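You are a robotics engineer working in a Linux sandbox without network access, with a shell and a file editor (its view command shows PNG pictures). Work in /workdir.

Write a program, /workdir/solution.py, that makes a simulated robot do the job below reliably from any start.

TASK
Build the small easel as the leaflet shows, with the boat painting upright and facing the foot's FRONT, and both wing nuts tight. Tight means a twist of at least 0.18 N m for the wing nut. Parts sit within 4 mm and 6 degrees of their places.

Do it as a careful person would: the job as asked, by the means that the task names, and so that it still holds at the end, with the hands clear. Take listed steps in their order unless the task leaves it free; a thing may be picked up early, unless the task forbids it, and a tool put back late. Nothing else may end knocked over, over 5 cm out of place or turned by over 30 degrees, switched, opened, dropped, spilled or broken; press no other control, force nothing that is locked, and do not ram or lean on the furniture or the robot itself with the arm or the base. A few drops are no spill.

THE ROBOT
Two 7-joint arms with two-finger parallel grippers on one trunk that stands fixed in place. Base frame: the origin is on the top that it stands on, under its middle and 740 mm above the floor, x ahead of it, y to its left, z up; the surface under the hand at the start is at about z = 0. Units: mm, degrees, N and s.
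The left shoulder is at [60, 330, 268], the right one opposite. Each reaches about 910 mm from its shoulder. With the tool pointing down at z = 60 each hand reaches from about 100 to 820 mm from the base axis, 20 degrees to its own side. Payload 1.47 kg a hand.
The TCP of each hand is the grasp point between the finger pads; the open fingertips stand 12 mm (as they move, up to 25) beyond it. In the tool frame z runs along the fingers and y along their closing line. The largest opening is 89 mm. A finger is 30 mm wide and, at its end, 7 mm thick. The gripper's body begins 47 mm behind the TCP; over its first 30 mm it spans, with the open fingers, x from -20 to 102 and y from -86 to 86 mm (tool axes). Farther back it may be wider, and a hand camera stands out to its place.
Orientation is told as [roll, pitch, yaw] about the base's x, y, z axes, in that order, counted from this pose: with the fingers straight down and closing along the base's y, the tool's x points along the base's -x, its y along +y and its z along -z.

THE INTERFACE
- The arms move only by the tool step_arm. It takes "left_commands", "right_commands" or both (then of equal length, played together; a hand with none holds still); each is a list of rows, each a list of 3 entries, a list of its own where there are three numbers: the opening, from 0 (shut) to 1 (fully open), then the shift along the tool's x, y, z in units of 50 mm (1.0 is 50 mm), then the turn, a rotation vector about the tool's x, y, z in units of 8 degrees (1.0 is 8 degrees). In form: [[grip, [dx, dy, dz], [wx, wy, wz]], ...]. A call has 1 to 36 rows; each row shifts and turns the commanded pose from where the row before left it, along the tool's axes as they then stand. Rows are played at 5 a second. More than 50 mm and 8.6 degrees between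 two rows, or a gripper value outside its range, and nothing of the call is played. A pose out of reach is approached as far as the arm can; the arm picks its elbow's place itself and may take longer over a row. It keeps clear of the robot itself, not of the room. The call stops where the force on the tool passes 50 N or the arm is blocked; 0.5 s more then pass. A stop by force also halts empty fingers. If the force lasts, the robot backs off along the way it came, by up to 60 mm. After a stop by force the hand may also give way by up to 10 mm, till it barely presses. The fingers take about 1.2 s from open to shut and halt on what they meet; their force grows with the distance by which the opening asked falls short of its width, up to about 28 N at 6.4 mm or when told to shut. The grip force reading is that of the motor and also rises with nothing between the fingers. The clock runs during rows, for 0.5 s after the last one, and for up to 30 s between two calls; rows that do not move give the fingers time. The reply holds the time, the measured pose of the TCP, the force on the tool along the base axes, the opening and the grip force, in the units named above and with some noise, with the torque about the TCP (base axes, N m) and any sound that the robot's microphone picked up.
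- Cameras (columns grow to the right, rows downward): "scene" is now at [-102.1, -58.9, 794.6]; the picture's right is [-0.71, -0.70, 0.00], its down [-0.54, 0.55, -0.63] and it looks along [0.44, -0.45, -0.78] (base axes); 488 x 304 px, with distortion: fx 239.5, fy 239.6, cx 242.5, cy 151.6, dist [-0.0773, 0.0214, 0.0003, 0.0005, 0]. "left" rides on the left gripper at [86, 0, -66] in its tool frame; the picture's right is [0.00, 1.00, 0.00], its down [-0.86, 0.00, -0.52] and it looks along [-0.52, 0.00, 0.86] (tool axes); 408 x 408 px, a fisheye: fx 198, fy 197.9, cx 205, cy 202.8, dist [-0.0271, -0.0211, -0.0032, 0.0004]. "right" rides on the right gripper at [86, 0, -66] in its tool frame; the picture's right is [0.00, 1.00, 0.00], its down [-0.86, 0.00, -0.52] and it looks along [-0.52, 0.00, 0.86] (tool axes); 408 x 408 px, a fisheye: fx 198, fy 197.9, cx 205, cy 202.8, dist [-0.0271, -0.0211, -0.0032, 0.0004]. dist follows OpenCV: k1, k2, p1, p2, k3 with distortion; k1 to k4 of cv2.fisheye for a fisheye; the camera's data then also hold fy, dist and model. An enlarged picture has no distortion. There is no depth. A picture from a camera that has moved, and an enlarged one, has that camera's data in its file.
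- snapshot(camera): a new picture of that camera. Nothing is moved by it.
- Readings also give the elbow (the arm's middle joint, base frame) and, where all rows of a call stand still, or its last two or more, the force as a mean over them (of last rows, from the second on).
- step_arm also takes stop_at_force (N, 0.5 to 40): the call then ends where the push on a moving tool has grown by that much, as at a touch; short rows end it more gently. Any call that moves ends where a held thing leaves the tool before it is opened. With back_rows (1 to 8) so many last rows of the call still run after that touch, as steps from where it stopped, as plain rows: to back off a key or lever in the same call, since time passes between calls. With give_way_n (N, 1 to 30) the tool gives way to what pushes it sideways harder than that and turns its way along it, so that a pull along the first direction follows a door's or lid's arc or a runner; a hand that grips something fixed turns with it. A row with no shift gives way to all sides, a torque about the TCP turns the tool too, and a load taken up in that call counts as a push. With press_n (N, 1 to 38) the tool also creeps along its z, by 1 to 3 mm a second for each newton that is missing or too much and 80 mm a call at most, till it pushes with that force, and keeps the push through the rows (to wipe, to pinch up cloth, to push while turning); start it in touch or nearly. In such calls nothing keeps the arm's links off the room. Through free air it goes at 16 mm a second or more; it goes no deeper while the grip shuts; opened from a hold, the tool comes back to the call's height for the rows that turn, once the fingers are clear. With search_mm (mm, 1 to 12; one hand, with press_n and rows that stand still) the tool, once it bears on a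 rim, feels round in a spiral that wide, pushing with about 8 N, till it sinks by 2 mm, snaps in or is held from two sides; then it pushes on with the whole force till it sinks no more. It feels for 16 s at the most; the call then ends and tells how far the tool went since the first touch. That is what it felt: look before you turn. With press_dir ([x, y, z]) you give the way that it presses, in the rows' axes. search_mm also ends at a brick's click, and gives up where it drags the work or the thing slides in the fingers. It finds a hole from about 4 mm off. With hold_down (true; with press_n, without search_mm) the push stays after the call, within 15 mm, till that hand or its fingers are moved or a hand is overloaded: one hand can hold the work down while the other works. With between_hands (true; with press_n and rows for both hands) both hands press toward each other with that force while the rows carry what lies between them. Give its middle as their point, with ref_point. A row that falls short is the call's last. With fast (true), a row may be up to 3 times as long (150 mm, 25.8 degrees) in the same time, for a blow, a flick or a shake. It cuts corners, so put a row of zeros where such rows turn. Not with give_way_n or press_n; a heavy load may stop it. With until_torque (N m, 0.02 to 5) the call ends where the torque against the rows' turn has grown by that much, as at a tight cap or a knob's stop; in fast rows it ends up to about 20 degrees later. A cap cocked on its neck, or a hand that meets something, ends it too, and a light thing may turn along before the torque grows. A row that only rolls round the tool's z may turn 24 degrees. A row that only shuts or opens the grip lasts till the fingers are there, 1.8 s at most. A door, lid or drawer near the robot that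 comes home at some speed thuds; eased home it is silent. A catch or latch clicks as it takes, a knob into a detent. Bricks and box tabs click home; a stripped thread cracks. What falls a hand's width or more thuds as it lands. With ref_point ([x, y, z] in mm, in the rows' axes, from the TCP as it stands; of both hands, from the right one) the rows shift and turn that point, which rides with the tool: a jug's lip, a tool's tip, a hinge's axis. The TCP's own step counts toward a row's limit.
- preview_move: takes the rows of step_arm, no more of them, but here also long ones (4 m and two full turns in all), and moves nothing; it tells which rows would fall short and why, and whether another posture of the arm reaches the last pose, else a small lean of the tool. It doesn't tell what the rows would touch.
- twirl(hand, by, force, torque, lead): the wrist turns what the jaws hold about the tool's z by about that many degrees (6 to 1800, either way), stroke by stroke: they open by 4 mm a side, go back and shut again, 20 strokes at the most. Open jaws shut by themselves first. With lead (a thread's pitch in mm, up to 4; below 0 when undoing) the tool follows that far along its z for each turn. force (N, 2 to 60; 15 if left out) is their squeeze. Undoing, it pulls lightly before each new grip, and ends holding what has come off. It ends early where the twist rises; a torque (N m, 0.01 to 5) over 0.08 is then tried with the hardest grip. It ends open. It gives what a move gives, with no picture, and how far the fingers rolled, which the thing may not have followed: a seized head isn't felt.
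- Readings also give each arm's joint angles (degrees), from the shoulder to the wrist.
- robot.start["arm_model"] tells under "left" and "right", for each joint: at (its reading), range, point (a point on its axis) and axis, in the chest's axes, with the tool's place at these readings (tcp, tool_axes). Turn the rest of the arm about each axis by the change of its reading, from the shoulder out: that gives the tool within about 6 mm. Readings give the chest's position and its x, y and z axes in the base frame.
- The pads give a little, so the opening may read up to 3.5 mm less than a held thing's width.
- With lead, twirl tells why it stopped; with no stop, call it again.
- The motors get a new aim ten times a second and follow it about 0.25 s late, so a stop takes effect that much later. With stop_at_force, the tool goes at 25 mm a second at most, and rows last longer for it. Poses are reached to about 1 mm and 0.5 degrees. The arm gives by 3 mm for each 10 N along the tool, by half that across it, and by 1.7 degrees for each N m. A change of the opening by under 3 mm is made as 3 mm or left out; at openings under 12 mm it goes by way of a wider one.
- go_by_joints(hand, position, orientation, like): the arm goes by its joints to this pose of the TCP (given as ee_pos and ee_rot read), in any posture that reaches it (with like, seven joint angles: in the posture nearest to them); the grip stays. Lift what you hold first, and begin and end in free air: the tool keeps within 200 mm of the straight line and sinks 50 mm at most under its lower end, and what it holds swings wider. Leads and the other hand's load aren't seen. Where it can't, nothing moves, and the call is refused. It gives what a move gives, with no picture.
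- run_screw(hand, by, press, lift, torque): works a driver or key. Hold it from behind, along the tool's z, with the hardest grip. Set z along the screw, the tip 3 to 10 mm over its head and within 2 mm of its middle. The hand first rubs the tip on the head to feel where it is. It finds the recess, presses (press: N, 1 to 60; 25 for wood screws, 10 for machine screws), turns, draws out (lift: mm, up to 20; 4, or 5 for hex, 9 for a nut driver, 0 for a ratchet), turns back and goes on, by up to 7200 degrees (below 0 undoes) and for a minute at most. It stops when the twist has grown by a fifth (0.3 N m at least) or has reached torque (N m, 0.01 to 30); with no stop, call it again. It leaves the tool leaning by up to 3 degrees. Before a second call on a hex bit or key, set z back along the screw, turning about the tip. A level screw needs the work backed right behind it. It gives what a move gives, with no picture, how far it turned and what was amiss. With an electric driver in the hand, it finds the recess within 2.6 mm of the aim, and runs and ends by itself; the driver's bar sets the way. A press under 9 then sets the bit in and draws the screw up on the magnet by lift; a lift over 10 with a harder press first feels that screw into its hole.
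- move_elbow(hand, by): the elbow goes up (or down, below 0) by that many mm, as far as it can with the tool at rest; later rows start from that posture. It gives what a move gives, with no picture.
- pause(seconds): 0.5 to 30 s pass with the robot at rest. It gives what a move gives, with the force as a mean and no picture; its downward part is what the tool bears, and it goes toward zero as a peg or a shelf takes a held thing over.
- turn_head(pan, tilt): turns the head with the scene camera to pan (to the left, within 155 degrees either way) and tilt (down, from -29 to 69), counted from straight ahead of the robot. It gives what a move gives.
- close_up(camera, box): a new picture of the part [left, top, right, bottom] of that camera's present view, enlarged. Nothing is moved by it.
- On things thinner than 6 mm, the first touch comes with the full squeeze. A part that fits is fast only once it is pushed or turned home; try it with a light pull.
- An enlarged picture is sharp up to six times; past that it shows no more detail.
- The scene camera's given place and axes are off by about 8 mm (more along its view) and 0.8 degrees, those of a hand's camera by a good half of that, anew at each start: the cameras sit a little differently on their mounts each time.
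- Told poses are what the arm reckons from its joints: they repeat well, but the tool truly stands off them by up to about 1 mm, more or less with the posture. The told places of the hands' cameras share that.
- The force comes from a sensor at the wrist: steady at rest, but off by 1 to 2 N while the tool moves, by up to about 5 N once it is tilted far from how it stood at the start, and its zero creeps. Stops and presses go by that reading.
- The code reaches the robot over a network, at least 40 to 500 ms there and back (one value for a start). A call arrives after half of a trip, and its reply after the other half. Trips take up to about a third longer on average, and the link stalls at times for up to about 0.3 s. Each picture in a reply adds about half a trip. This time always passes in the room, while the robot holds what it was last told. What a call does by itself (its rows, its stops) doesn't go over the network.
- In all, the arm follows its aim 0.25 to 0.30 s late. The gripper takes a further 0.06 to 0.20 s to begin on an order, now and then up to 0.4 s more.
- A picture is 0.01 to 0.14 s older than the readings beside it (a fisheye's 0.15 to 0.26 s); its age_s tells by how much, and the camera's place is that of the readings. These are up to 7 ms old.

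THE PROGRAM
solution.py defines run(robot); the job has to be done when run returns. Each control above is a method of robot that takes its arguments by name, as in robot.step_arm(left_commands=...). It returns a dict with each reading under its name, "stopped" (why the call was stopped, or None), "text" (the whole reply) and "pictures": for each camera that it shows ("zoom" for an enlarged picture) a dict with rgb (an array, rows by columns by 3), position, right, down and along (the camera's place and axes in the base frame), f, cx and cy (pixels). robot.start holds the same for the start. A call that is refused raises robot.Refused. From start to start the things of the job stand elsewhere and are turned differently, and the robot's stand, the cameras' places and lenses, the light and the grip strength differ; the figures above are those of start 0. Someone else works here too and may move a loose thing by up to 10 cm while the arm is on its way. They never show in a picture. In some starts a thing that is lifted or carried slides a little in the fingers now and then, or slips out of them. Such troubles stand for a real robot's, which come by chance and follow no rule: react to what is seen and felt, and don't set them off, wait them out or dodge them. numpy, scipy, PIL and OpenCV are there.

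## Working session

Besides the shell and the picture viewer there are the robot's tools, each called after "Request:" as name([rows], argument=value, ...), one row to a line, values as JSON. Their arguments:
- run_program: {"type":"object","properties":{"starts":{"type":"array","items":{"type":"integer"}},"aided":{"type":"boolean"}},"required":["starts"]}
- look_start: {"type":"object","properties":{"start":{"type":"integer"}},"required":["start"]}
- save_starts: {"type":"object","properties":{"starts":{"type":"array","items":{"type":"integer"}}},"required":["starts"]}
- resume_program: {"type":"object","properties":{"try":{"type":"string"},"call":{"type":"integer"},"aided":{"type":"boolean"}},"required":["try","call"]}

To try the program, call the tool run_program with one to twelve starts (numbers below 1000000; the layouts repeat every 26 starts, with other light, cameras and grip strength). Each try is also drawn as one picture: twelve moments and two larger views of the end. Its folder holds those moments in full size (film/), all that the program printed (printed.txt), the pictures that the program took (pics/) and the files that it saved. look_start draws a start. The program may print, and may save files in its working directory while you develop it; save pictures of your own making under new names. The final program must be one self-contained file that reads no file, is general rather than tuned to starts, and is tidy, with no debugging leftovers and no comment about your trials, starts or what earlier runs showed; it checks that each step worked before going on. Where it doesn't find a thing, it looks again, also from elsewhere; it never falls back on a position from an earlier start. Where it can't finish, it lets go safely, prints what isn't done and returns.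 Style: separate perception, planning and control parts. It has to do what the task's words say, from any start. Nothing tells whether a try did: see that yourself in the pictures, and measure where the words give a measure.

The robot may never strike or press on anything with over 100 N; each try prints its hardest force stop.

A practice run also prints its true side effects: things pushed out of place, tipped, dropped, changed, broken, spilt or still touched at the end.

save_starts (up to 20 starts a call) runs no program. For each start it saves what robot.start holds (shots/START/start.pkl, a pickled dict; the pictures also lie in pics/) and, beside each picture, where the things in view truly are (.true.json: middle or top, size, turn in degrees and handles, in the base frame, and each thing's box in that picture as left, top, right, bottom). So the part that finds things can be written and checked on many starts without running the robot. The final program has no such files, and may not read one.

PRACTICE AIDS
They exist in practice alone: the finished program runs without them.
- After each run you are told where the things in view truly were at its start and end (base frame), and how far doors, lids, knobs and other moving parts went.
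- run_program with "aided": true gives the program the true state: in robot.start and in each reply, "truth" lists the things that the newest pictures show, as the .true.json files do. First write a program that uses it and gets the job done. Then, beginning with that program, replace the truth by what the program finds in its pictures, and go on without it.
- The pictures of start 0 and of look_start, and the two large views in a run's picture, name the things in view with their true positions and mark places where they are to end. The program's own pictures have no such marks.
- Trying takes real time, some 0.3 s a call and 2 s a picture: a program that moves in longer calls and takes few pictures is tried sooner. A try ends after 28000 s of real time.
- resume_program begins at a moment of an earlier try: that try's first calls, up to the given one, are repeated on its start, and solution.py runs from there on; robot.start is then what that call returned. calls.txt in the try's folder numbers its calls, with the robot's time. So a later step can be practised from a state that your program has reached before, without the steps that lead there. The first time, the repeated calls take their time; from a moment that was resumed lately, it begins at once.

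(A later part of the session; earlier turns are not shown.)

```bash
cd /workdir/dev; cat src/d_vision.py src/e_search.py
```

```text
# ======================================================================================
# Perception, part 1: pictures, and fitting shapes to their edges
# ======================================================================================

class View:
    """A picture with its camera. `mount` is how the camera truly sits against its told pose."""

    def __init__(self, picture, mount=None, blockers=()):
        self.picture = picture
        self.rgb = picture['rgb']
        self.told = pose(picture['position'], np.c_[picture['right'], picture['down'], picture['along']])
        self.mount = np.eye(4) if mount is None else mount
        self.blockers = list(blockers)
        self.size = np.array(self.rgb.shape[1::-1])
        self.smooth = cv2.GaussianBlur(self.rgb.astype(np.float32), (0, 0), 0.7)

    @property
    def camera(self):
        return self.told @ self.mount

    def pixels(self, local):
        """Where points, given in the camera's frame, lie in the picture."""
        p = self.picture
        x, y, z = np.moveaxis(local, -1, 0)
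        if p.get('model') == 'fisheye':
            r = np.hypot(x, y) + 1e-9
            t = np.minimum(np.arctan2(r, z), 1.3)
            gain = t * np.polyval(np.r_[p['dist'][::-1], 1], t * t) / r
        else:
            gain = 1 / np.maximum(z, 1e-3)
            if 'dist' in p:
                r2 = np.minimum((x * x + y * y) * gain * gain, 2.5)
                gain = gain * (1 + p['dist'][0] * r2 + p['dist'][1] * r2 * r2)
        return np.stack([p['f'] * x * gain + p['cx'], p.get('fy', p['f']) * y * gain + p['cy']], -1)

    def project(self, points):
        return self.pixels(apply(inverse(self.camera), points))

    def within(self, pixels, border=3):
        inside = ((pixels > border) & (pixels < self.size - 1 - border)).all(-1)
        if self.picture.get('model') == 'fisheye':
            inside &= np.linalg.norm(pixels - self.size / 2, axis=-1) < self.size[0] / 2 - 6 - border
        return inside

    def clear(self, points, things=()):
        """Which points are hidden neither by the gripper nor by the (shape, pose) pairs."""
        seen = np.ones(len(points), bool)
        for shape, T in self.blockers + list(things):
            back = inverse(T)
            seen[seen] = ~shape.hides(apply(back, points[seen]), apply(back, self.camera[:3, 3]))
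        return seen

    def sample(self, pixels):
        flat = np.clip(pixels, -9, 9999).astype(np.float32).reshape(len(pixels), -1, 2)
        values = cv2.remap(self.smooth, flat[..., 0], flat[..., 1], cv2.INTER_LINEAR, borderMode=cv2.BORDER_REPLICATE)
        return values.reshape(pixels.shape[:-1] + (3,))


def tones(rgb):
    """Lightness, red against blue, and green against both, on a scale that the exposure does not change."""
    return np.log(rgb + 12) @ np.array([[1 / 3, 1, -0.5], [1 / 3, 0, 1], [1 / 3, -1, -0.5]], np.float32)


def warmth(tone):
    """From 0 to 1, how much a colour is that of wood or brass and not that of the grey table."""
    return np.clip((tone[..., 1] - 0.24) / 0.24, 0, 1)


class EdgeScan:
    """The edges of a shape that a view should show, with the picture's contrast across each."""

    STEPS = 2

    def __init__(self, view, shape, T, pivot, reach, others=()):
        edges = shape.edges
        to_camera = inverse(view.camera) @ T
        eye = inverse(to_camera)[:3, 3]
        sight = unit(eye - edges[:, :3])
        first, second = np.sum(edges[:, 6:9] * sight, 1), np.sum(edges[:, 9:12] * sight, 1)
        kind = edges[:, 12]
        outline = (first * second < 0) & (kind != Shape.GROOVE)
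        keep = np.where(outline, (np.maximum(first, second) > 0.06) | (kind == Shape.ROUND),
                        (np.minimum(first, second) > 0) & (kind != Shape.ROUND))
        keep &= np.abs(np.sum(edges[:, 3:6] * sight, 1)) < 0.97
        local = apply(to_camera, edges[:, :3])
        keep &= (local[:, 2] > 5) & view.within(view.pixels(local))
        keep[keep] = ~shape.hides(edges[keep, :3], eye)
        keep[keep] = view.clear(apply(T, edges[keep, :3]), others)
        self.view, self.count = view, int(keep.sum())
        if not self.count:
            return
        edges, local, self.outline = edges[keep], local[keep], outline[keep]
        self.points, self.pixels = edges[:, :3], view.pixels(local)
        slope = np.stack([view.pixels(local + 0.01 * axis) - self.pixels for axis in np.eye(3)], -1) / 0.01
        along = unit(np.einsum('nij,nj->ni', slope, edges[:, 3:6] @ to_camera[:3, :3].T))
        normals = np.c_[-along[:, 1], along[:, 0]]
        across = np.einsum('ni,nij->nj', normals, slope)
        outward = np.sum(across * ((edges[:, 6:9] + edges[:, 9:12]) @ to_camera[:3, :3].T), 1)
        flip = np.where(outward < 0, -1.0, 1.0)[:, None]
        self.normals, self.scale = normals * flip, np.linalg.norm(across, axis=1)
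        across = unit(across * flip) @ (inverse(pivot) @ view.camera)[:3, :3].T
        self.jacobian = np.c_[across, np.radians(np.cross(apply(inverse(pivot) @ T, self.points), across))]
        self._read(along, int(np.clip(np.ceil(reach * np.median(self.scale)), 3, 70)))
        self.warm = edges[:, 13] > 0
        sides = np.where(self.outline[:, None], self.inner, np.minimum(self.inner, self.outer))
        self.contrast *= np.where(self.warm[:, None], 0.15 + 0.85 * sides, 1)

    def _read(self, along, half):
        k = self.STEPS
        offsets = np.arange(-(half + 2) * k, (half + 2) * k + 1) / k
        lines = self.pixels[:, None] + offsets[:, None] * self.normals[:, None]
        colours = sum(self.view.sample(lines + side * along[:, None]) for side in (-1.5, 0, 1.5)) / 3
        profile = tones(colours)
        self.steepness = np.linalg.norm(colours[:, 3 * k:-k] - colours[:, k:-3 * k], axis=2)
        self.offsets = offsets[2 * k:-2 * k]
        self.inner, self.outer = warmth(profile[:, :-4 * k]), warmth(profile[:, 4 * k:])
        change = profile[:, 3 * k:-k] - profile[:, k:-3 * k]
        self.contrast = np.linalg.norm(change, axis=2) * self.view.within(lines[:, 2 * k:-2 * k], 1)

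    def votes(self, twists, blur):
        """How well the picture bears out each small motion of the shape."""
        merit = np.clip((self.contrast - 0.02) / 0.16, 0, 1)
        merit += 0.7 * (self.outline & self.warm)[:, None] * np.clip(self.inner - self.outer, 0, 1)
        width = max(blur * np.median(self.scale) * self.STEPS, 1)
        merit = cv2.dilate(merit.astype(np.float32), np.ones((1, int(width) | 1), np.uint8))
        merit = cv2.GaussianBlur(merit, (int(4 * width) | 1, 1), 0.7 * width)
        merit[:, [0, -1]] = 0
        moved = (twists @ (self.jacobian * self.scale[:, None] * self.STEPS).T).round().astype(int)
        columns = np.clip(moved + merit.shape[1] // 2, 0, merit.shape[1] - 1)
        return merit[np.arange(self.count), columns].sum(1)

    def nearest(self, spread):
        """For each point the likeliest edge: how many mm off it lies, and how far to trust it."""
        c = self.contrast
        peak = np.zeros_like(c, bool)
        peak[:, 1:-1] = (c[:, 1:-1] >= c[:, :-2]) & (c[:, 1:-1] > c[:, 2:])
        width = np.maximum(spread * self.scale, 1.2)[:, None]
        merit = peak * np.clip(c - 0.02, 0, 0.25) * np.exp(-0.5 * (self.offsets / width) ** 2)
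        rows, best = np.arange(self.count), np.clip(merit.argmax(1), 2, c.shape[1] - 3)
        trust = np.clip((c[rows, best] - 0.025) / 0.07, 0, 1) * (merit.max(1) > 1e-4)
        best += np.argmax([self.steepness[rows, best + d] for d in (-1, 0, 1)], 0) - 1
        before, at, after = (self.steepness[rows, best + d] for d in (-1, 0, 1))
        fine = np.clip(0.5 * (before - after) / np.minimum(before - 2 * at + after, -1e-9), -1, 1)
        return (self.offsets[best] + fine / self.STEPS) / self.scale, trust


@dataclass
class Fit:
    """A fitted pose; `support` is the share of the outline in view that the pictures bear out, `merit` how sharply."""

    pose: np.ndarray
    support: float = 0.0
    merit: float = 0.0
    points: int = 0
    information: np.ndarray = None


def fit_shape(shape, guess, views, spread, pivot=None, others=()):
    """Fit a shape's pose to the views.

    `spread` tells how far off the guess may be: three shifts and three turns in the axes of
    `pivot`, which is by default the shape's middle with the base's axes.
    """
    pivot = pose(apply(guess, shape.middle)) if pivot is None else pivot
    spread = np.asarray(spread, float)
    levers = np.linalg.norm(np.cross(apply(inverse(pivot) @ guess, shape.corners)[:, None], np.eye(3)), axis=2).max(0)
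    sway = np.hypot(spread[:3].max(), 0.7 * np.max(np.radians(spread[3:]) * levers))
    twist = np.zeros(6)
    chance = np.random.default_rng(0)

    def scans(reach):
        moved = pivot @ twist_pose(twist)
        found = [EdgeScan(view, shape, moved @ inverse(pivot) @ guess, pose(moved[:3, 3], pivot[:3, :3]), reach, others)
                 for view in views]
        return [scan for scan in found if scan.count]

    share = 1.0
    while sway * share > 0.5:
        trials = chance.normal(size=(700, 6)) * spread * share
        trials[0] = 0
        found = scans(3 * sway * share)
        if not found:
            return Fit(guess)
        votes = sum(scan.votes(trials, 0.22 * sway * share) for scan in found) / sum(scan.count for scan in found)
        twist += trials[np.argmax(votes - 0.003 * np.sum(((twist + trials) / spread) ** 2, 1))]
        share *= 0.45
    for width in (1.2, 0.8, 0.6, 0.45, 0.45):
        found = scans(2.5 * width)
        if not found:
            return Fit(guess)
        misses, trust = np.concatenate([scan.nearest(width) for scan in found], 1)
        scale, outline, jacobian = (np.concatenate([getattr(scan, name) for scan in found])
                                    for name in ('scale', 'outline', 'jacobian'))
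        noise = np.hypot(0.5, 0.9 / scale)
        weight = trust / (1 + (misses / np.maximum(width, 0.8 / scale)) ** 2) ** 2 / noise ** 2 * min(1, 100 / len(scale))
        # Blur makes a whole outline look wider or narrower, which must not be taken for distance.
        swell = 0.4 * outline / scale
        shared = weight * swell / np.sqrt(1 + weight @ swell ** 2)
        weighted = jacobian.T * weight - np.outer(jacobian.T @ shared, shared)
        information = weighted @ jacobian
        twist += np.linalg.solve(information + np.diag(spread ** -2), weighted @ misses - twist / spread ** 2)
    agrees = (np.abs(misses) < np.maximum(0.7, 1.2 / scale)) & (trust > 0.2)
    return Fit(pivot @ twist_pose(twist) @ inverse(pivot) @ guess,
               agrees[outline].sum() / max(outline.sum(), 12), np.mean(trust / (1 + (2 * misses / noise) ** 2)),
               int(agrees.sum()), information)


def calibrate(shape, guess, groups):
    """How the hand's camera sits on its mount, from groups of views of one thing; and the thing's pose."""
    pivot = pose(apply(guess, shape.middle))
    arm_error = np.diag([0.3] * 3 + [0.1] * 3) ** 2
    state = np.zeros(12)

    def unpack(values):
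        return twist_pose(values[:6]), pivot @ twist_pose(values[6:]) @ inverse(pivot) @ guess

    def misses(values):
        mount, T = unpack(values)
        parts = [values[:6] / [4, 4, 4, 0.6, 0.6, 0.6], [(T[2, 3] / 0.7)], T[2, :2] / 0.003]
        for view, fit, weight in fits:
            seen = view.camera @ inverse(view.told @ mount) @ T
            parts.append(weight @ pose_twist(inverse(pivot) @ seen @ inverse(fit.pose) @ pivot))
        return np.concatenate(parts)

    for spread in ([7, 7, 5, 0.6, 0.6, 2], [2, 2, 2, 0.5, 0.5, 0.5], [0.9, 0.9, 0.9, 0.3, 0.3, 0.3]):
        mount, T = unpack(state)
        fits = []
        for views in groups:
            for view in views:
                view.mount = mount
            fit = fit_shape(shape, T, views, spread, pivot)
            if fit.support > 0.55:
                doubt = np.linalg.inv(fit.information + 1e-3 * np.eye(6)) + arm_error
                fits.append((views[0], fit, np.linalg.cholesky(np.linalg.inv(doubt)).T))
        state = least_squares(misses, state, loss='soft_l1').x
    print('calib', len(fits), state.round(2), np.abs(misses(state)[9:]).reshape(-1, 6).max(1).round(1), [round(f.support, 2) for _, f, _ in fits])  # DEV
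    return unpack(state) if len(fits) >= 3 else None


# ======================================================================================
# Perception, part 2: finding the things on the table
# ======================================================================================

def disc(radius):
    return cv2.getStructuringElement(cv2.MORPH_ELLIPSE, (2 * radius + 1, 2 * radius + 1))


def footprint(solids, size):
    """The cells of a map that the solids, given in cells, cover as seen from above."""
    covered = np.zeros(size, np.uint8)
    for solid in solids:
        cv2.fillConvexPoly(covered, cv2.convexHull(np.int32(solid[:, 1::-1].round())), 1)
    return covered


def light_cue(tone):
    return tone[..., 0]


def ink_cue(tone):
    """How much darker than the paper round it a pixel is."""
    light = light_cue(tone)
    return np.clip((cv2.morphologyEx(light, cv2.MORPH_CLOSE, np.ones((31, 31), np.uint8)) - light - 0.1) / 0.4, 0, 1)


def grey_edge_cue(tone):
    """How much the lightness changes at a pixel that is away from all colour."""
    spread = cv2.morphologyEx(light_cue(tone), cv2.MORPH_GRADIENT, np.ones((3, 3), np.uint8))
    return np.clip((spread - 0.06) / 0.16, 0, 1) * (1 - cv2.dilate(warmth(tone), np.ones((5, 5), np.uint8)))


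@dataclass
class Pattern:
    """Points, in levels of equal height, where a cue should be strong (weight above 0) or absent (below 0)."""

    cue: callable
    points: np.ndarray
    weights: np.ndarray

    @classmethod
    def of(cls, cue, present, absent):
        return cls(cue, np.vstack([present, absent]),
                   np.r_[np.full(len(present), 1 / len(present)), np.full(len(absent), -1 / len(absent))])


@functools.lru_cache(maxsize=None)
def pattern(kind, rest):
    """How a thing that lies in this way shows on the table map: by its outline or, the leaflet, by its drawings."""
    if kind is LEAFLET:
        points = np.array([(x, 0, z) for x in range(-200, 201, 3) for z in LEAFLET_LINES])
        inked = np.array([any(left <= x <= right for left, right in LEAFLET_LINES[z]) for x, _, z in points])
        return Pattern.of(ink_cue, apply(BOARD, points[inked]), apply(BOARD, points[~inked]))
    covered = footprint([apply(kind.resting(170, 170, 0, rest), solid) for solid in kind.shape.solids], (340, 340))
    away = cv2.distanceTransform(1 - covered, cv2.DIST_L2, 3)
    cue, height, near, far = (grey_edge_cue, 24, 12, 26) if kind is CUP else (warmth, 12, 4, 11)
    present, absent = (np.c_[np.argwhere(cells) - 170, np.full(cells.sum(), height)] for cells in (covered > 0, (away > near) & (away < far)))
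    return Pattern.of(cue, present, absent)


@dataclass(eq=False)
class Guess:
    """Where a thing may lie, and how well the table map bears that out."""

    kind: Kind
    rest: int
    x: float
    y: float
    yaw: float
    score: float
    height: float = 0.0

    def thing(self, turned=0.0):
        if self.kind is LEAFLET:
            return Thing(LEAFLET, shift(self.x, self.y) @ turn(Z, self.yaw), ROUGH)
        return Thing(self.kind, shift(z=self.height) @ self.kind.resting(self.x, self.y, self.yaw + turned, self.rest), ROUGH)

    def boxes(self):
        return self.kind.shape.boxes.at(self.thing().pose)

    def overlaps(self, boxes):
        return self.boxes.gaps(boxes).min() < -6


class TableMap:
    """What several views show of a part of the table, laid out as if seen from straight above."""

    CELL = 3.0

    def __init__(self, views, area, screens=(), known=()):
        self.views, self.screens = views, screens
        self.grid = np.stack(np.meshgrid(*(np.arange(*span, self.CELL) for span in area[:2]), 0.0, indexing='ij'), -1)[:, :, 0]
        self.cues, self.layers = {}, {}
        solids = [(apply(thing.pose, solid) - self.grid[0, 0]) / self.CELL for thing in known for solid in thing.kind.shape.solids]
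        self.unknown = 1 - cv2.dilate(footprint(solids, self.grid.shape[:2]), disc(2))

    def layer(self, cue, height):
        """A cue's mean over the views on a level plane; steep views count most, and screened ones not at all."""
        if cue not in self.cues:
            self.cues[cue] = [cue(tones(view.smooth)) for view in self.views]
        if (cue, height) not in self.layers:
            points = self.grid + Z * height
            few = points[::4, ::4]
            total, weights = np.zeros((2, *points.shape[:2]))
            for view, picture in zip(self.views, self.cues[cue]):
                pixels = view.project(points).astype(np.float32)
                weight = view.clear(few.reshape(-1, 3), self.screens).reshape(few.shape[:2])
                weight = cv2.erode(weight.astype(np.float32), np.ones((5, 5))) * unit(view.camera[:3, 3] - few)[..., 2] ** 4
                weight = cv2.resize(weight, points.shape[1::-1]) * view.within(pixels)
                total += weight * cv2.remap(picture, pixels, None, cv2.INTER_LINEAR)
                weights += weight
            self.layers[cue, height] = (total / (weights + 1e-4)).astype(np.float32)
        return self.layers[cue, height]

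    def table(self):
        """The cells within the outline of the largest light patch, which is the table's top, and those well inside it."""
        light = self.layer(light_cue, 0)
        patches = cv2.morphologyEx(np.uint8(light > np.percentile(light, 93) - 0.27), cv2.MORPH_OPEN, np.ones((5, 5), np.uint8))
        _, labels, sizes, _ = cv2.connectedComponentsWithStats(patches)
        top = np.uint8(labels == 1 + sizes[1:, cv2.CC_STAT_AREA].argmax())
        outline = cv2.dilate(cv2.fillConvexPoly(0 * top, cv2.convexHull(cv2.findNonZero(top)), 1), disc(4))
        return outline, cv2.erode(cv2.dilate(top, disc(20)), disc(24)) | cv2.erode(outline, disc(30))

    def matches(self, marks, yaw):
        """How well the pattern, turned by this angle, fits at each cell."""
        points = apply(turn(Z, yaw), marks.points)
        cells = np.round(points[:, :2] / self.CELL).astype(int)
        half = np.abs(cells).max(0)
        score = 0
        for height in np.unique(marks.points[:, 2]):
            level = marks.points[:, 2] == height
            kernel = np.zeros(2 * half + 1, np.float32)
            np.add.at(kernel, tuple((cells[level] + half).T), marks.weights[level])
            score = score + cv2.filter2D(self.layer(marks.cue, height) * self.unknown, -1, kernel, borderType=cv2.BORDER_CONSTANT)
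        return score

    def guesses(self, kind, least, turns=None):
        """Where a thing of this kind may lie, the likeliest first."""
        size = np.ptp(kind.shape.corners, axis=0).max()
        outline, inland = self.table
        plausible = outline if size > 150 else outline * (0.4 + 0.6 * inland)
        found = []
        for rest in range(len(kind.rests) if kind is NUT else 1):
            yaws = np.arange(0, 360 / kind.likeness(rest), np.clip(900 / size, 4, 30)) if turns is None else turns
            scores = np.array([self.matches(pattern(kind, rest), yaw) for yaw in yaws])
            best = scores.max(0) * plausible
            for cell in np.argwhere((best > least) & (best == cv2.dilate(best, disc(5)))):
                found.append(Guess(kind, rest, *self.grid[(*cell,)][:2], yaws[scores[(slice(None), *cell)].argmax()], best[(*cell,)]))
        return sorted(found, key=lambda guess: -guess.score)


def in_holder(T):
    return shift(z=8) @ T


def measure(thing, views, scene, spread, yaw_spread=None):
    """Fit a thing that stands on something level; `spread` is how far off it may be."""
    size = np.linalg.norm(np.ptp(thing.kind.shape.corners, axis=0))
    others = scene.around(thing) + ([(PAINTING.shape, in_holder(thing.pose))] if thing.kind is HOLDER else [])
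    rise = 0.6 * spread if thing.doubt >= ROUGH else 0.5
    spreads = [spread, spread, rise, 0.15, 0.15, yaw_spread or 100 * spread / size]
    return fit_shape(thing.kind.shape, thing.pose, views, spreads, others=others)


def picture_faces_front(T, views, scene):
    """Whether the painting's blue side is the one that this pose takes for its front; None if neither is in sight."""
    blues = []
    for side in (-1, 1):
        points = apply(T, list(itertools.product(range(-60, 61, 15), [side * 8.5], range(30, 101, 10))))
        blue = [0.0]
        for view in views:
            pixels = view.project(points)
            seen = view.within(pixels) & (unit(view.camera[:3, 3] - points) @ T[:3, 1] * side > 0.2)
            seen[seen] = view.clear(points[seen], [pair for pair in scene.around() if pair[0] is not PAINTING.shape])
            if seen.sum() > 20:
                blue.append(np.mean(tones(view.sample(pixels[seen]))[:, 1] < -0.2))
        blues.append(max(blue))
    return bool(blues[0] > blues[1]) if abs(blues[0] - blues[1]) > 0.3 else None


def seen_in_place(part, views, scene, least):
    """The pose in which the views show a part in its place on the easel, or None if they do not."""
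    kind, seat = part.kind, scene.foot.pose @ part.place
    guesses, spread, slack = [seat], [1.5, 1.5, 1.5, 0.7, 0.7, 1], 0
    if kind is PAINTING:
        guesses = [seat @ shift(x=x) for x in (0, -8, 8, -16, 16)]
    if kind is NUT:
        guesses = [shift(z=-THREAD / 2) @ seat @ turn(Z, yaw) for yaw in range(0, 180, 30)]
        spread, slack = [1.5, 1.5, 2.5, 0.3, 0.3, 15], THREAD / 2
    fit = max((fit_shape(kind.shape, guess, views, spread, others=scene.around(part)) for guess in guesses), key=lambda fit: fit.merit)
    off = np.abs(apply(fit.pose, kind.shape.middle) - apply(guesses[0], kind.shape.middle)) - slack * Z
    backward = kind is PAINTING and picture_faces_front(fit.pose, views, scene) is False
    print('final', kind.name, len(views), round(fit.support, 2), fit.points, pose_twist(inverse(seat) @ fit.pose).round(1), backward)  # DEV
    return fit.pose if fit.support > least and off.max() < 4 and not backward else None


def leaflet_near(thing, views):
    """The leaflet's pose, measured anew round this one; None if the views do not bear it out."""
    x, y, yaw = *thing.pose[:2, 3], bearing(thing.pose[:3, 0])
    found = TableMap(views, box(x - 300, x + 300, y - 300, y + 300, 0, 0)).guesses(LEAFLET, 0.42, yaw + np.arange(-6, 7))
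    return found[0].thing().pose if found else None


def recognise(rivals, views, scene):
    """Of the guesses for one spot, the thing that close views from above bear out best; or None."""
    best, highest = None, 0
    if rivals[0].kind is NUT:
        rivals = [replace(rivals[0], rest=rest) for rest in range(len(NUT.rests))]
    for guess in rivals:
        for turned in range(0, 360, 45 if guess.kind is NUT else 180):
            thing = guess.thing(turned)
            fit = measure(thing, views, scene, 8, 18 if guess.kind is NUT else None)
            merit = fit.merit + 0.5 * guess.score - 0.08 * (guess.rest > 0)
            if fit.support > guess.kind.least_support and merit > highest:
                best, highest = replace(thing, pose=fit.pose), merit
    print('   recognise', [(g.kind.name, g.rest, round(float(g.score), 2)) for g in rivals][:3], '-> none') if best is None else None  # DEV
    return best


def draped(thing, scene):
    """The pose in which a thing would come to lie if it sank straight down onto the table and the low things there."""
    offsets = apply(thing.pose, thing.kind.shape.edges[::3, :3]) - thing.middle
    columns = (offsets + thing.middle) * [1, 1, 0] + np.arange(1, 60, 2)[:, None, None] * Z
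    covered = np.zeros(columns.size // 3, bool)
    for other in scene:
        if other.middle[2] < 60 and np.linalg.norm(other.middle - thing.middle) < 280:
            back = inverse(other.pose)
            covered |= other.kind.shape.hides(apply(back, columns.reshape(-1, 3)), apply(back, thing.middle + 1e5 * Z))
    heights = 2 * covered.reshape(len(columns), -1).sum(0) - offsets[:, 2]
    z, a, b = linprog([1, 0, 0], -np.c_[np.ones(len(offsets)), offsets[:, :2]], -heights, bounds=[(0, None), (-1, 1), (-1, 1)]).x
    return shift(*thing.middle[:2], z) @ turn(np.degrees(np.arctan([b, -a, 0]))) @ pose(-thing.middle) @ thing.pose


def fallen_poses(guess, scene):
    """The poses to try for a thing that may have fallen: in each rest and turn, flat on the table and on what lies there."""
    kind = guess.kind
    for rest in range(len(kind.rests)):
        for turned in range(0, 360 // kind.likeness(rest), 45 if kind in (NUT, CUP) else 180):
            thing = replace(guess, rest=rest).thing(turned)
            yield thing.pose
            on_others = draped(thing, scene)
            if not guess.height and np.abs(apply(on_others - thing.pose, kind.shape.corners)).max() > 4:
                yield on_others


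def recognise_fallen(rivals, views, scene):
    """The same for a thing that may lie any way up or askew, from views of several sides."""
    best, highest = None, 0
    for kind, guess in {guess.kind: guess for guess in reversed(rivals)}.items():
        spread = [5, 5, 2, 6, 6, 18] if kind in (NUT, CUP) else [8, 5, 3, 8, 2, 3]
        for T in fallen_poses(guess, scene):
            pivot = pose(apply(T, kind.shape.middle)) @ turn(Z, guess.yaw)
            fit = fit_shape(kind.shape, T, views, spread, pivot, scene.around())
            found = kind.level(fit.pose)
            lowest = kind.lowest(found)
            merit = fit.merit + 0.03 * (abs(found[2, :3] @ kind.rests[0][2, :3] - 1) < 1e-6)
            print('      ', kind.name, T[2, :3].round(2), 'sup %.2f merit %.3f low %.1f' % (fit.support, fit.merit, lowest), apply(found, kind.shape.middle).round(), found[2, :3].round(2)) if fit.support > 0.6 else None  # DEV
            if fit.support > kind.least_support and merit > highest and -3 < lowest < max(3, 2 * kind.lowest(T) + 3):
                best, highest = Thing(kind, shift(z=-lowest * (lowest < 3)) @ found, 1.5), merit
    return best
```

```bash
cd /workdir/dev; cat src/f_kinematics.py src/h_control.py
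```

```text
# ======================================================================================
# Planning, part 1: the arm's kinematics
# ======================================================================================

class Chain:
    """Forward and inverse kinematics of one arm, for many postures at once."""

    def __init__(self, readings, hand):
        model = readings['arm_model'][hand]
        chest = pose(readings['chest position'], np.array(readings['chest axes']).T)
        self.reference = np.array(model['at'], float)
        self.limits = np.array(model['range'], float)
        self.points = apply(chest, model['point'])
        self.axes = unit(np.array(model['axis']) @ chest[:3, :3].T)
        tool_axes = Rotation.from_matrix(np.array(model['tool_axes']).T).as_matrix()
        self.tool = chest @ pose(model['tcp'], tool_axes)
        self.skew = np.array([np.cross(np.eye(3), axis) for axis in self.axes])
        self.shoulder = self.points[1]
        self.side = np.sign(self.axes[0, 2])

    def forward(self, postures):
        """The tool's poses, and each joint's place and axis."""
        angles = np.radians(np.atleast_2d(postures) - self.reference)
        count = len(angles)
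        R, t = np.tile(np.eye(3), (count, 1, 1)), np.zeros((count, 3))
        places, axes = np.empty((2, count, 7, 3))
        for k, (point, skew) in enumerate(zip(self.points, self.skew)):
            places[:, k], axes[:, k] = R @ point + t, R @ self.axes[k]
            a = angles[:, k, None, None]
            R = R @ (np.eye(3) + np.sin(a) * skew + (1 - np.cos(a)) * (skew @ skew))
            t = places[:, k] - R @ point
        tools = np.tile(np.eye(4), (count, 1, 1))
        tools[:, :3, :3], tools[:, :3, 3] = R @ self.tool[:3, :3], R @ self.tool[:3, 3] + t
        return tools, places, axes

    def solve(self, goals, seeds, rounds=40):
        """Postures near the seeds that reach the goals, the third joint kept; and which ones do."""
        q = np.atleast_2d(seeds).astype(float)
        goals = np.broadcast_to(goals, (len(q), 4, 4))
        error = np.zeros((len(q), 6))
        busy = np.arange(len(q))
        for _ in range(rounds):
            tools, places, axes = self.forward(q[busy])
            twist = Rotation.from_matrix(goals[busy, :3, :3] @ tools[:, :3, :3].transpose(0, 2, 1)).as_rotvec()
            error[busy] = np.c_[(goals[busy, :3, 3] - tools[:, :3, 3]) / 300, twist]
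            J = np.concatenate([np.cross(axes, tools[:, None, :3, 3] - places) / 300, axes], 2)
            J[:, 2] = 0
            size = np.linalg.norm(error[busy], axis=1)
            damping = (1e-4 + 0.05 * size ** 2)[:, None, None] * np.eye(6)
            step = J @ np.linalg.solve(J.transpose(0, 2, 1) @ J + damping, error[busy, :, None])
            q[busy] += np.degrees(np.clip(step[..., 0], -0.5, 0.5))
            busy = busy[size > 1e-4]
            if not len(busy):
                break
        return q, np.linalg.norm(error, axis=1) < 1e-3

    def links(self, postures):
        """The room that the links take; their housings and struts stand out to one side."""
        _, places, axes = self.forward(postures)
        shoulder, elbow, wrist = places[:, 1], places[:, 3], places[:, 5]
        upper, fore = (axes[:, k] * np.sign(np.sum(axes[:, k] * way, 1))[:, None]
                       for k, way in ((2, elbow - shoulder), (4, wrist - elbow)))
        inward = axes * self.side
        waist, knee, strut = shoulder + 135 * upper, wrist - 245 * fore, -68 * inward[:, 3]
        links = [(shoulder, shoulder + 75 * inward[:, 1]), (waist, waist - 60 * inward[:, 1]), (waist, shoulder + 250 * upper),
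                 (elbow, elbow + strut), (elbow + strut, knee + strut), (knee + strut, knee), (knee, wrist),
                 (wrist - 110 * fore, wrist - 42 * inward[:, 5])]
        return capsules(*(np.concatenate(ends) for ends in zip(*links)), 48)

    def roll(self, posture):
        """The last joint's angle, counted so that it rises as the tool turns about its z."""
        tools, _, axes = self.forward(posture)
        return posture[6] * np.sign(axes[0, 6] @ tools[0, :3, 2])

    def slack(self, postures):
        """How far each posture is from the nearest joint limit, the elbow's aside."""
        return np.delete(np.minimum(postures - self.limits[:, 0], self.limits[:, 1] - postures), 3, -1).min(-1)

    def seeds(self, goals, swivel=0.0):
        """Rough elbow-up postures for the goals, with the wrist bent either way."""
        goals = np.reshape(goals, (-1, 4, 4))
        wrists = goals[:, :3, 3] - 247 * goals[:, :3, 2] - self.shoulder
        side = self.side
        q = np.tile([0.0, 10, swivel, 100, 0, 60, 0], (len(goals), 1))
        q[:, 0] = side * np.degrees(np.arctan2(wrists[:, 1], wrists[:, 0])) - swivel
        span = np.clip(np.linalg.norm(wrists, axis=1), 150, 635)
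        q[:, 3] = 157 - 2 * np.degrees(np.arcsin(span / 650)) + 46
        q[:, 1] = 100 - np.degrees(np.arcsin(np.clip(wrists[:, 2] / span, -1, 1))) - 0.55 * q[:, 3]
        _, _, axes = self.forward(q)
        forearm, hinge, aim = side * axes[:, 4], axes[:, 5], goals[:, :3, 2]
        q[:, 4] = side * np.degrees(np.arctan2(np.sum(aim * hinge, 1), np.sum(aim * np.cross(hinge, forearm), 1)))
        q[:, 5] = np.degrees(np.arccos(np.clip(np.sum(aim * forearm, 1), -1, 1)))
        other = q.copy()
        other[:, 4] -= 180 * np.where(q[:, 4] > 0, 1, -1)
        other[:, 5] *= -1
        q = np.stack([q, other], 1).reshape(-1, 7)
        left = self.forward(q)[0][:, :3, :3].transpose(0, 2, 1) @ np.repeat(goals[:, :3, :3], 2, 0)
        q[:, 6] = side * np.degrees(np.arctan2(left[:, 1, 0], left[:, 0, 0]))
        return q

    def postures(self, goals, swivel=0.0):
        """For each goal two postures, and which of them reach it."""
        goals = np.reshape(goals, (-1, 4, 4))
        q, reached = self.solve(np.repeat(goals, 2, 0), self.seeds(goals, swivel))
        return ((q + 180) % 360 - 180).reshape(-1, 2, 7), reached.reshape(-1, 2)


# ======================================================================================
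# Control, part 1: one arm, its jaws and its camera
# ======================================================================================

class Setback(Exception):
    """A move or a step did not go as it should."""


class Arm:
    ROWS_A_CALL = 36

    def __init__(self, robot, hand):
        self.robot, self.hand = robot, hand
        self.readings = robot.start
        self.chain = Chain(robot.start, hand)
        self.lens = View(robot.start['pictures'][hand])
        self.mount = np.eye(4)
        self.grip = 1.0
        self.at_rest = True
        self.aim = self.tool

    def _read(self, name):
        return np.array(self.readings[f'{self.hand}_{name}'], float)

    @property
    def tool(self):
        return pose(self._read('ee_pos'), Rotation.from_euler('xyz', self._read('ee_rot'), degrees=True).as_matrix() @ TOOL_DOWN)

    @property
    def posture(self):
        return self._read('joint angles')

    @property
    def roll(self):
        return self.chain.roll(self.posture)

    @property
    def opening(self):
        return float(self._read('gripper_width'))

    @property
    def force(self):
        return self._read('contact_force')

    @property
    def torque(self):
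        return self._read('ft_torque')

    def _move(self, control, **arguments):
        """Returns why the move was stopped, or None."""
        self.readings = control(**arguments)
        self.at_rest = False
        return self.readings['stopped']

    def rest(self):
        if not self.at_rest:
            self.readings = self.robot.pause(seconds=0.5)
            self.at_rest = True

    def row(self, motion=np.eye(4)):
        return [self.grip, (motion[:3, 3] / 50).tolist(), (rotation_vector(motion) / 8).tolist()]

    def play(self, rows, **options):
        for first in range(0, len(rows), self.ROWS_A_CALL):
            stopped = self._move(self.robot.step_arm, **{f'{self.hand}_commands': rows[first:first + self.ROWS_A_CALL]}, **options)
            if stopped:
                return stopped
        return None

    def follow(self, poses, **options):
        """Lead the tool through the poses. The rows start from the pose last aimed at, which is finer than the arm's steps."""
        poses = [self.aim] + list(poses)
        stopped = self.play([self.row(inverse(a) @ b) for a, b in zip(poses, poses[1:])], **options)
        self.aim = poses[-1]
        if stopped:
            way = np.vstack([line(a, b, 0.2) for a, b in zip(poses, poses[1:])])
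            misses = np.linalg.norm((way - self.tool)[:, :3] * [30, 30, 30, 1], axis=(1, 2))
            self.aim = way[misses.argmin()] if misses.min() < 1.5 else self.tool
        return stopped

    def glide(self, goal, step=20.0, **options):
        """Move the tool in a straight line, `step` mm a row at most."""
        distance, angle = apart(self.aim, goal)
        count = int(max(distance / step, angle / 6)) + 1
        return self.follow([between(self.aim, goal, (k + 1) / count) for k in range(count)], **options)

    def hold_at(self, goal):
        """Bring the tool to rest at a nearby pose in free air, as closely as the arm can."""
        for _ in range(3):
            if self.glide(goal, step=10):
                raise Setback('the hand met something')
            self.rest()
            distance, angle = apart(self.tool, goal)
            if distance < 1.0 and angle < 0.6:
                return
            print('resync', round(distance, 2), round(angle, 2))  # DEV
            self.aim = self.tool
        if distance > 2.5 or angle > 1.5:
            raise Setback('the arm falls short of its aim')

    def swing(self, posture):
        """Go by the joints, in pieces short enough for the way to be the planned one."""
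        start = self.posture
        pieces = int(np.max(np.abs(posture - start) / [35, 30, 35, 35, 60, 50, 100])) + 1
        for first, last in itertools.pairwise(np.linspace(start, posture, pieces + 1)):
            tools = self.chain.forward(np.linspace(first, last, int(np.abs(last - first).max() / 2.5) + 2))[0]
            angles = Rotation.from_matrix(tools[-1, :3, :3] @ TOOL_DOWN).as_euler('xyz', degrees=True)
            before, self.aim = self.aim, tools[-1]
            try:
                stopped = self._move(self.robot.go_by_joints, hand=self.hand, position=tools[-1, :3, 3].tolist(),
                                     orientation=angles.tolist(), like=last.tolist())
            except self.robot.Refused:
                print('REFUSED', first.round(), last.round())  # DEV
                self.aim = before
                stopped = self.follow(tools[1:])
            if stopped:
                self.aim = self.tool
                raise Setback(f'the arm was stopped on its way: {stopped}')

    def jaws(self, opening):
        self.grip = float(np.clip(opening / WIDEST, 0, 1))
        self.play([self.row()])

    def _view(self, picture):
        return View(picture, self.mount, [(hand_shape(round(self.opening)), self.tool)])

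    def snapshot(self):
        self.rest()
        return self._view(self.robot.snapshot(camera=self.hand)['pictures'][self.hand])

    def close_up(self, points, margin=8):
        """An enlarged picture of the part of the view where the points lie."""
        self.rest()
        pixels = self.lens.pixels(apply(inverse(self.tool @ CAMERA @ self.mount), points))
        pixels = np.clip(pixels, 30, self.lens.size - 30)
        half = np.clip(np.ptp(pixels, axis=0).max() / 2 + margin, 30, 140)
        middle = np.clip((pixels.min(0) + pixels.max(0)) / 2, half + 8, self.lens.size - half - 8)
        frame = np.r_[middle - half, middle + half].round().astype(int).tolist()
        return self._view(self.robot.close_up(camera=self.hand, box=frame)['pictures']['zoom'])
```

```bash
cd /workdir/dev; sed -n 1,270p src/g_planning.py
```

```text
# ======================================================================================
# Planning, part 2: free ways, grasps and places to look from
# ======================================================================================

TABLE = Boxes.of([box(-2000, 2000, -2000, 2000, -100, 0)])
PARKED = np.array([-25.0, -30, 0, 105, 0, 105, -25])
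HOVER = 55
SWIVELS = (0, 35, -35, 65, -65)
LIFT = 45
# The poses in which the left hand holds a long part by its end, to roll it over.
CLUTCHES = [pose((420, 140, 180), np.c_[Z, -X, -Y]) @ turn(Z, roll) for roll in range(0, 360, 90)]


def raised(T, height):
    return shift(z=height) @ T


def line(A, B, step=8.0):
    """Poses along the straight way between two poses."""
    distance, angle = apart(A, B)
    return np.array([between(A, B, share) for share in np.linspace(0, 1, int(max(distance / step, angle / 4)) + 2)])


def trunk_boxes(working, idle):
    """What the working arm must not meet of the robot: its own pedestal, the head's mast and the parked arm."""
    pedestals = [box(x - 22, x + 22, y - 22, y + 22, 0, z + 20) for x, y, z in (working.shoulder, idle.shoulder)]
    parked = idle.links(PARKED) + hand_boxes(WIDEST).at(idle.forward(PARKED)[0])
    return Boxes.of(pedestals + [box(-10, 10, -10, 10, 0, 900)], radius=42) + parked.at(np.eye(4), 22)


def nearest_place(scene, kind, T):
    return min(scene.free_places(kind), key=lambda place: apart(scene.foot.pose @ place, T)[0])


def letting_go(kind, grasp, target):
    """The tool's pose for leaving a thing in the target pose.

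    A wing nut that was taken from the side is left tipped on its rim, from where it falls upright.
    """
    tool = target @ grasp.tool
    if kind is not NUT or tool[2, 2] < -0.4:
        return tool
    rim = pose(target[:3, 3] + 8.5 * tool[:3, 2])
    return rim @ turn(np.cross(Z, tool[:3, 2]), 32) @ inverse(rim) @ tool


@dataclass
class Transfer:
    """How to bring a thing to a target pose: the grasp, the jaws' opening round it, and the postures over both ends.

    Without an `entry` posture the thing is not lifted but pulled over the table.
    """

    thing: Thing
    target: np.ndarray
    grasp: Grasp
    opening: float
    hover: np.ndarray
    entry: np.ndarray
    cost: float


@dataclass
class Outlook:
    """A part's turn in a rehearsal: a planner for the scene as it would be then, the part's double in it, and the cost."""

    planner: 'Planner'
    double: Thing
    cost: float

    def cost_from(self, T, moved=None):
        """The cost of building the part in if it, or another thing of the scene, lay in this pose."""
        scene = self.planner.scene
        moved = moved or self.double
        before = [thing.pose for thing in scene]
        scene.move(moved, T)
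        transfer = self.planner.fitting(self.double)
        for thing, earlier in zip(scene, before):
            thing.pose = earlier
        return transfer.cost if transfer else np.inf


class Planner:
    """Plans for one arm among the things on the table."""

    SLACK = 14
    ROOM = 16
    FINGER_ROOM = 18
    AWKWARD = 8

    def __init__(self, chain, trunk, scene):
        self.chain, self.trunk, self.scene = chain, trunk, scene
        self.fog = Boxes.of([])
        self.known = {}
        self.shunned = []

    def expect_unknown(self, height):
        """Keep off everything up to this height, all round the arm's pedestal, for what may stand there unseen."""
        sides = [shift(*self.chain.shoulder[:2]) @ turn(Z, angle) for angle in range(0, 360, 90)]
        self.fog = Boxes.of([box(180, 2000, -2000, 2000, 0, height)] if height else []).at(sides)

    def things(self, without=()):
        """The boxes of the table, which comes first, and of the things."""
        return sum((thing.kind.shape.boxes.at(thing.pose, thing.doubt) for thing in self.scene if thing not in without), TABLE)

    def obstacles(self, without=()):
        return self.things(without) + self.fog

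    def tool_room(self, tools, bulk, obstacles):
        """The room that is left round `bulk`, boxes that ride with the tool, at each of the poses."""
        return bulk.at(tools).gaps(obstacles + self.trunk).reshape(-1, len(bulk.radii)).min(1)

    def arm_room(self, postures, obstacles):
        """The room round the arm's links in each of the postures."""
        count = len(np.atleast_2d(postures))
        return self.chain.links(postures).gaps(obstacles + self.trunk[1:]).reshape(-1, count).min(0)

    def strain(self, postures):
        """A cost that grows toward the joints' limits, the stretched arm and the folded wrist."""
        q = np.atleast_2d(postures)
        excess = [45 - self.chain.slack(q), 0.5 * (q[:, 3] - 150), 45 - q[:, 3], q[:, 5] - 105, -35 - q[:, 5],
                  0.5 * (np.abs(q[:, 4]) - 75), 0.6 * (22 - np.abs(q[:, 5])), 0.3 * np.abs(q[:, 2])]
        return (np.maximum(excess, 0) / 8).sum(0)

    def allowed(self, postures):
        q = np.atleast_2d(postures)
        return (self.chain.slack(q) > self.SLACK) & (q[:, 3] > 30) & (q[:, 3] < 177) & (q[:, 1] > -80) & (q[:, 5] < 132)

    def can_follow(self, tools, posture, obstacles):
        """The postures in which the arm follows the poses from about this one, or None if it can't."""
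        q, reached = self.chain.solve(tools, np.tile(posture, (len(tools), 1)))
        steady = np.abs(np.diff(q, axis=0)).max(initial=0) < 25
        return q if reached.all() and steady and self.allowed(q).all() and self.arm_room(q, obstacles).min() > 0 else None

    def posture_for(self, tools, obstacles):
        """The easiest posture at the first pose from which the arm can follow all of them, and its strain."""
        best = None, np.inf
        for swivel in SWIVELS:
            options, reached = self.chain.postures(tools[0], swivel)
            ways = [self.can_follow(tools, posture, obstacles) for posture in options[reached]]
            best = min([best] + [(q[0], self.strain(q).max()) for q in ways if q is not None], key=lambda way: way[1])
            if best[1] < self.AWKWARD or not (swivel or reached.any()):
                break
        return best

    def escape(self, tool, bulk, obstacles, posture=None):
        """The end of a short straight way out into free room, or None."""
        here = self.tool_room(tool, bulk, obstacles)[0]
        if here >= self.ROOM:
            return tool
        inward = unit((self.chain.shoulder - tool[:3, 3]) * [1, 1, 0])
        sideways = [unit(Z * rise + side) for rise in (0.7, 0.1) for side in ring(1, 0, count=12)]
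        for direction in [Z, -tool[:3, 2], unit(Z + inward)] + sideways:
            tools = np.array([pose(direction * length) @ tool for length in range(0, 260, 5)])
            room = self.tool_room(tools, bulk, obstacles)
            free = np.argmax(room >= self.ROOM)
            if free and room[:free].min() > min(here - 0.5, 1.5):
                if posture is None or self.can_follow(tools[:free + 1], posture, TABLE) is not None:
                    return tools[free]
        return None

    def _waypoints(self, posture):
        """Postures with the tool higher up, nearer to the shoulder or farther off, and to either side."""
        tool = self.chain.forward(posture)[0][0]
        reach = (tool[:3, 3] - self.chain.shoulder) * [1, 1, 0]
        steps = [*itertools.product((50, 110, 180, 260, 340), (0, 0.15, 0.35, -0.4), [0]),
                 *itertools.product((0, 120, 240), (0.03, 0.2), (-110, 110))]
        tools = np.array([pose(Z * rise - share * reach + aside * np.cross(Z, unit(reach))) @ tool for rise, share, aside in steps])
        q, ok = self.chain.solve(tools, np.tile(posture, (len(tools), 1)))
        return q[ok & self.allowed(q)]

    def route(self, start, goal, bulk, obstacles):
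        """Postures by way of which the arm gets from one posture to another, or None."""
        nodes = np.vstack([start, goal, *map(self._waypoints, (start, goal, (start + goal) / 2))])
        tools = self.chain.forward(nodes)[0]
        places = tools[:, :3, 3]
        lengths = np.linalg.norm(nodes[:, None] - nodes, axis=2) + 0.3 * np.linalg.norm(places[:, None] - places, axis=2) + 15
        ends_room = self.tool_room(tools[:2], bulk, obstacles)

        def wanted(points):
            away = np.linalg.norm(points[:, None] - places[:2], axis=2)
            return np.minimum(np.minimum(ends_room - 1, 6) + 0.15 * away, self.ROOM).min(1)

        def free(a, b):
            count = int(np.abs(nodes[a] - nodes[b]) @ [12, 12, 6, 8, 4, 5, 2.5] / 22) + 3
            q = np.linspace(nodes[a], nodes[b], count)
            passed = self.chain.forward(q)[0]
            return ((self.tool_room(passed, bulk, obstacles) >= wanted(passed[:, :3, 3])).all()
                    and self.arm_room(q, obstacles).min() > min(0, self.arm_room(start, obstacles)[0] - 1))

        cramped = self.tool_room(tools, bulk, obstacles) < wanted(places)
        lengths[cramped] = lengths[:, cramped] = np.inf
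        checked = set()
        for _ in range(600):
            total, before = dijkstra(lengths, indices=0, return_predecessors=True)
            if not np.isfinite(total[1]):
                break
            path = [1]
            while path[0]:
                path.insert(0, before[path[0]])
            for a, b in sorted(zip(path, path[1:]), key=min):
                if (a, b) not in checked and not free(a, b):
                    lengths[a, b] = lengths[b, a] = np.inf
                    lengths[[a, b]] += 3
                    break
                checked.add((a, b))
            else:
                return nodes[path[1:]]
        return None

    def way(self, start, goal, bulk, obstacles):
        """A whole way between two postures: a pose to leave by, postures to pass, and the last pose; or None."""
        ends = []
        for posture in (start, goal):
            tool = self.chain.forward(posture)[0][0]
            clear = self.escape(tool, bulk, obstacles, posture)
            clear = tool if clear is None else clear
            ends.append((tool, clear, self.chain.solve(clear, posture)[0][0]))
        postures = self.route(ends[0][2], ends[1][2], bulk, obstacles)
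        return None if postures is None else (ends[0][1], postures, ends[1][0])

    def _once(self, method, tool, obstacles, *more):
        """The method's result for this tool pose among these obstacles, worked out only once."""
        key = method.__name__, (tool.round(2) + 0).tobytes(), hash(obstacles.frames.tobytes() + obstacles.radii.tobytes())
            self.known[key] = method(tool, obstacles, *more)

    def picking(self, tool, obstacles, width):
        """The jaws' opening, the posture over the thing and a cost for taking hold in this pose; None if it won't do."""
        if tool[2, 2] > -0.4:
            return None
        if self.tool_room(tool, hand_boxes(width), obstacles)[0] < 0.5:
            return None
        way = line(raised(tool, HOVER), tool)
        for narrowness, spare in enumerate((22, 14, 9, 6)):
            opening = min(width + spare, WIDEST)
            if self.tool_room(way, hand_boxes(opening), obstacles[1:]).min() > min(spare / 4, 3):
                posture, strain = self.posture_for(way, obstacles)
                return None if posture is None else (opening, posture, strain + narrowness + 12 * abs(tool[2, 1]))
        return None

    def placing(self, tool, obstacles, width, kind, target):
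        """The posture over the target and a cost for letting go in this pose; None if it won't do."""
        opened = hand_boxes(min(width + 8, WIDEST))
        if self.tool_room(tool, opened, obstacles)[0] < 0.3:
            return None
        for_good = min(apart(self.scene.foot.pose @ place, target)[0] for place in kind.places) < 5
        if not for_good:
            way = line(raised(tool, HOVER), tool)
        else:
            above = raised(tool, kind.travel)
            way = np.vstack([line(kind.waiting(target) @ inverse(target) @ tool, above), line(above, tool)])
        room = self.tool_room(way, hand_boxes(width), obstacles[1:]).min()
        posture, strain = self.posture_for(way, obstacles) if room > 0.3 else (None, 0)
        bulk = hand_boxes(width) + kind.shape.boxes.at(inverse(tool) @ target)
        if (posture is None or self.escape(tool, opened, obstacles + kind.shape.boxes.at(target)) is None
                or self.escape(way[0], bulk, obstacles, posture) is None):
            return None
        if kind is NUT and for_good:
            strain += abs(self.chain.roll(posture) + 90) / 15
        return posture, strain + max(0, 4 - room) / 4

    def wariness(self, tool):
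        """A cost for tool poses that have led to trouble before."""
        return sum(cost for T, cost in self.shunned if max(apart(tool, T)) < 6)

    def headroom(self, thing):
```

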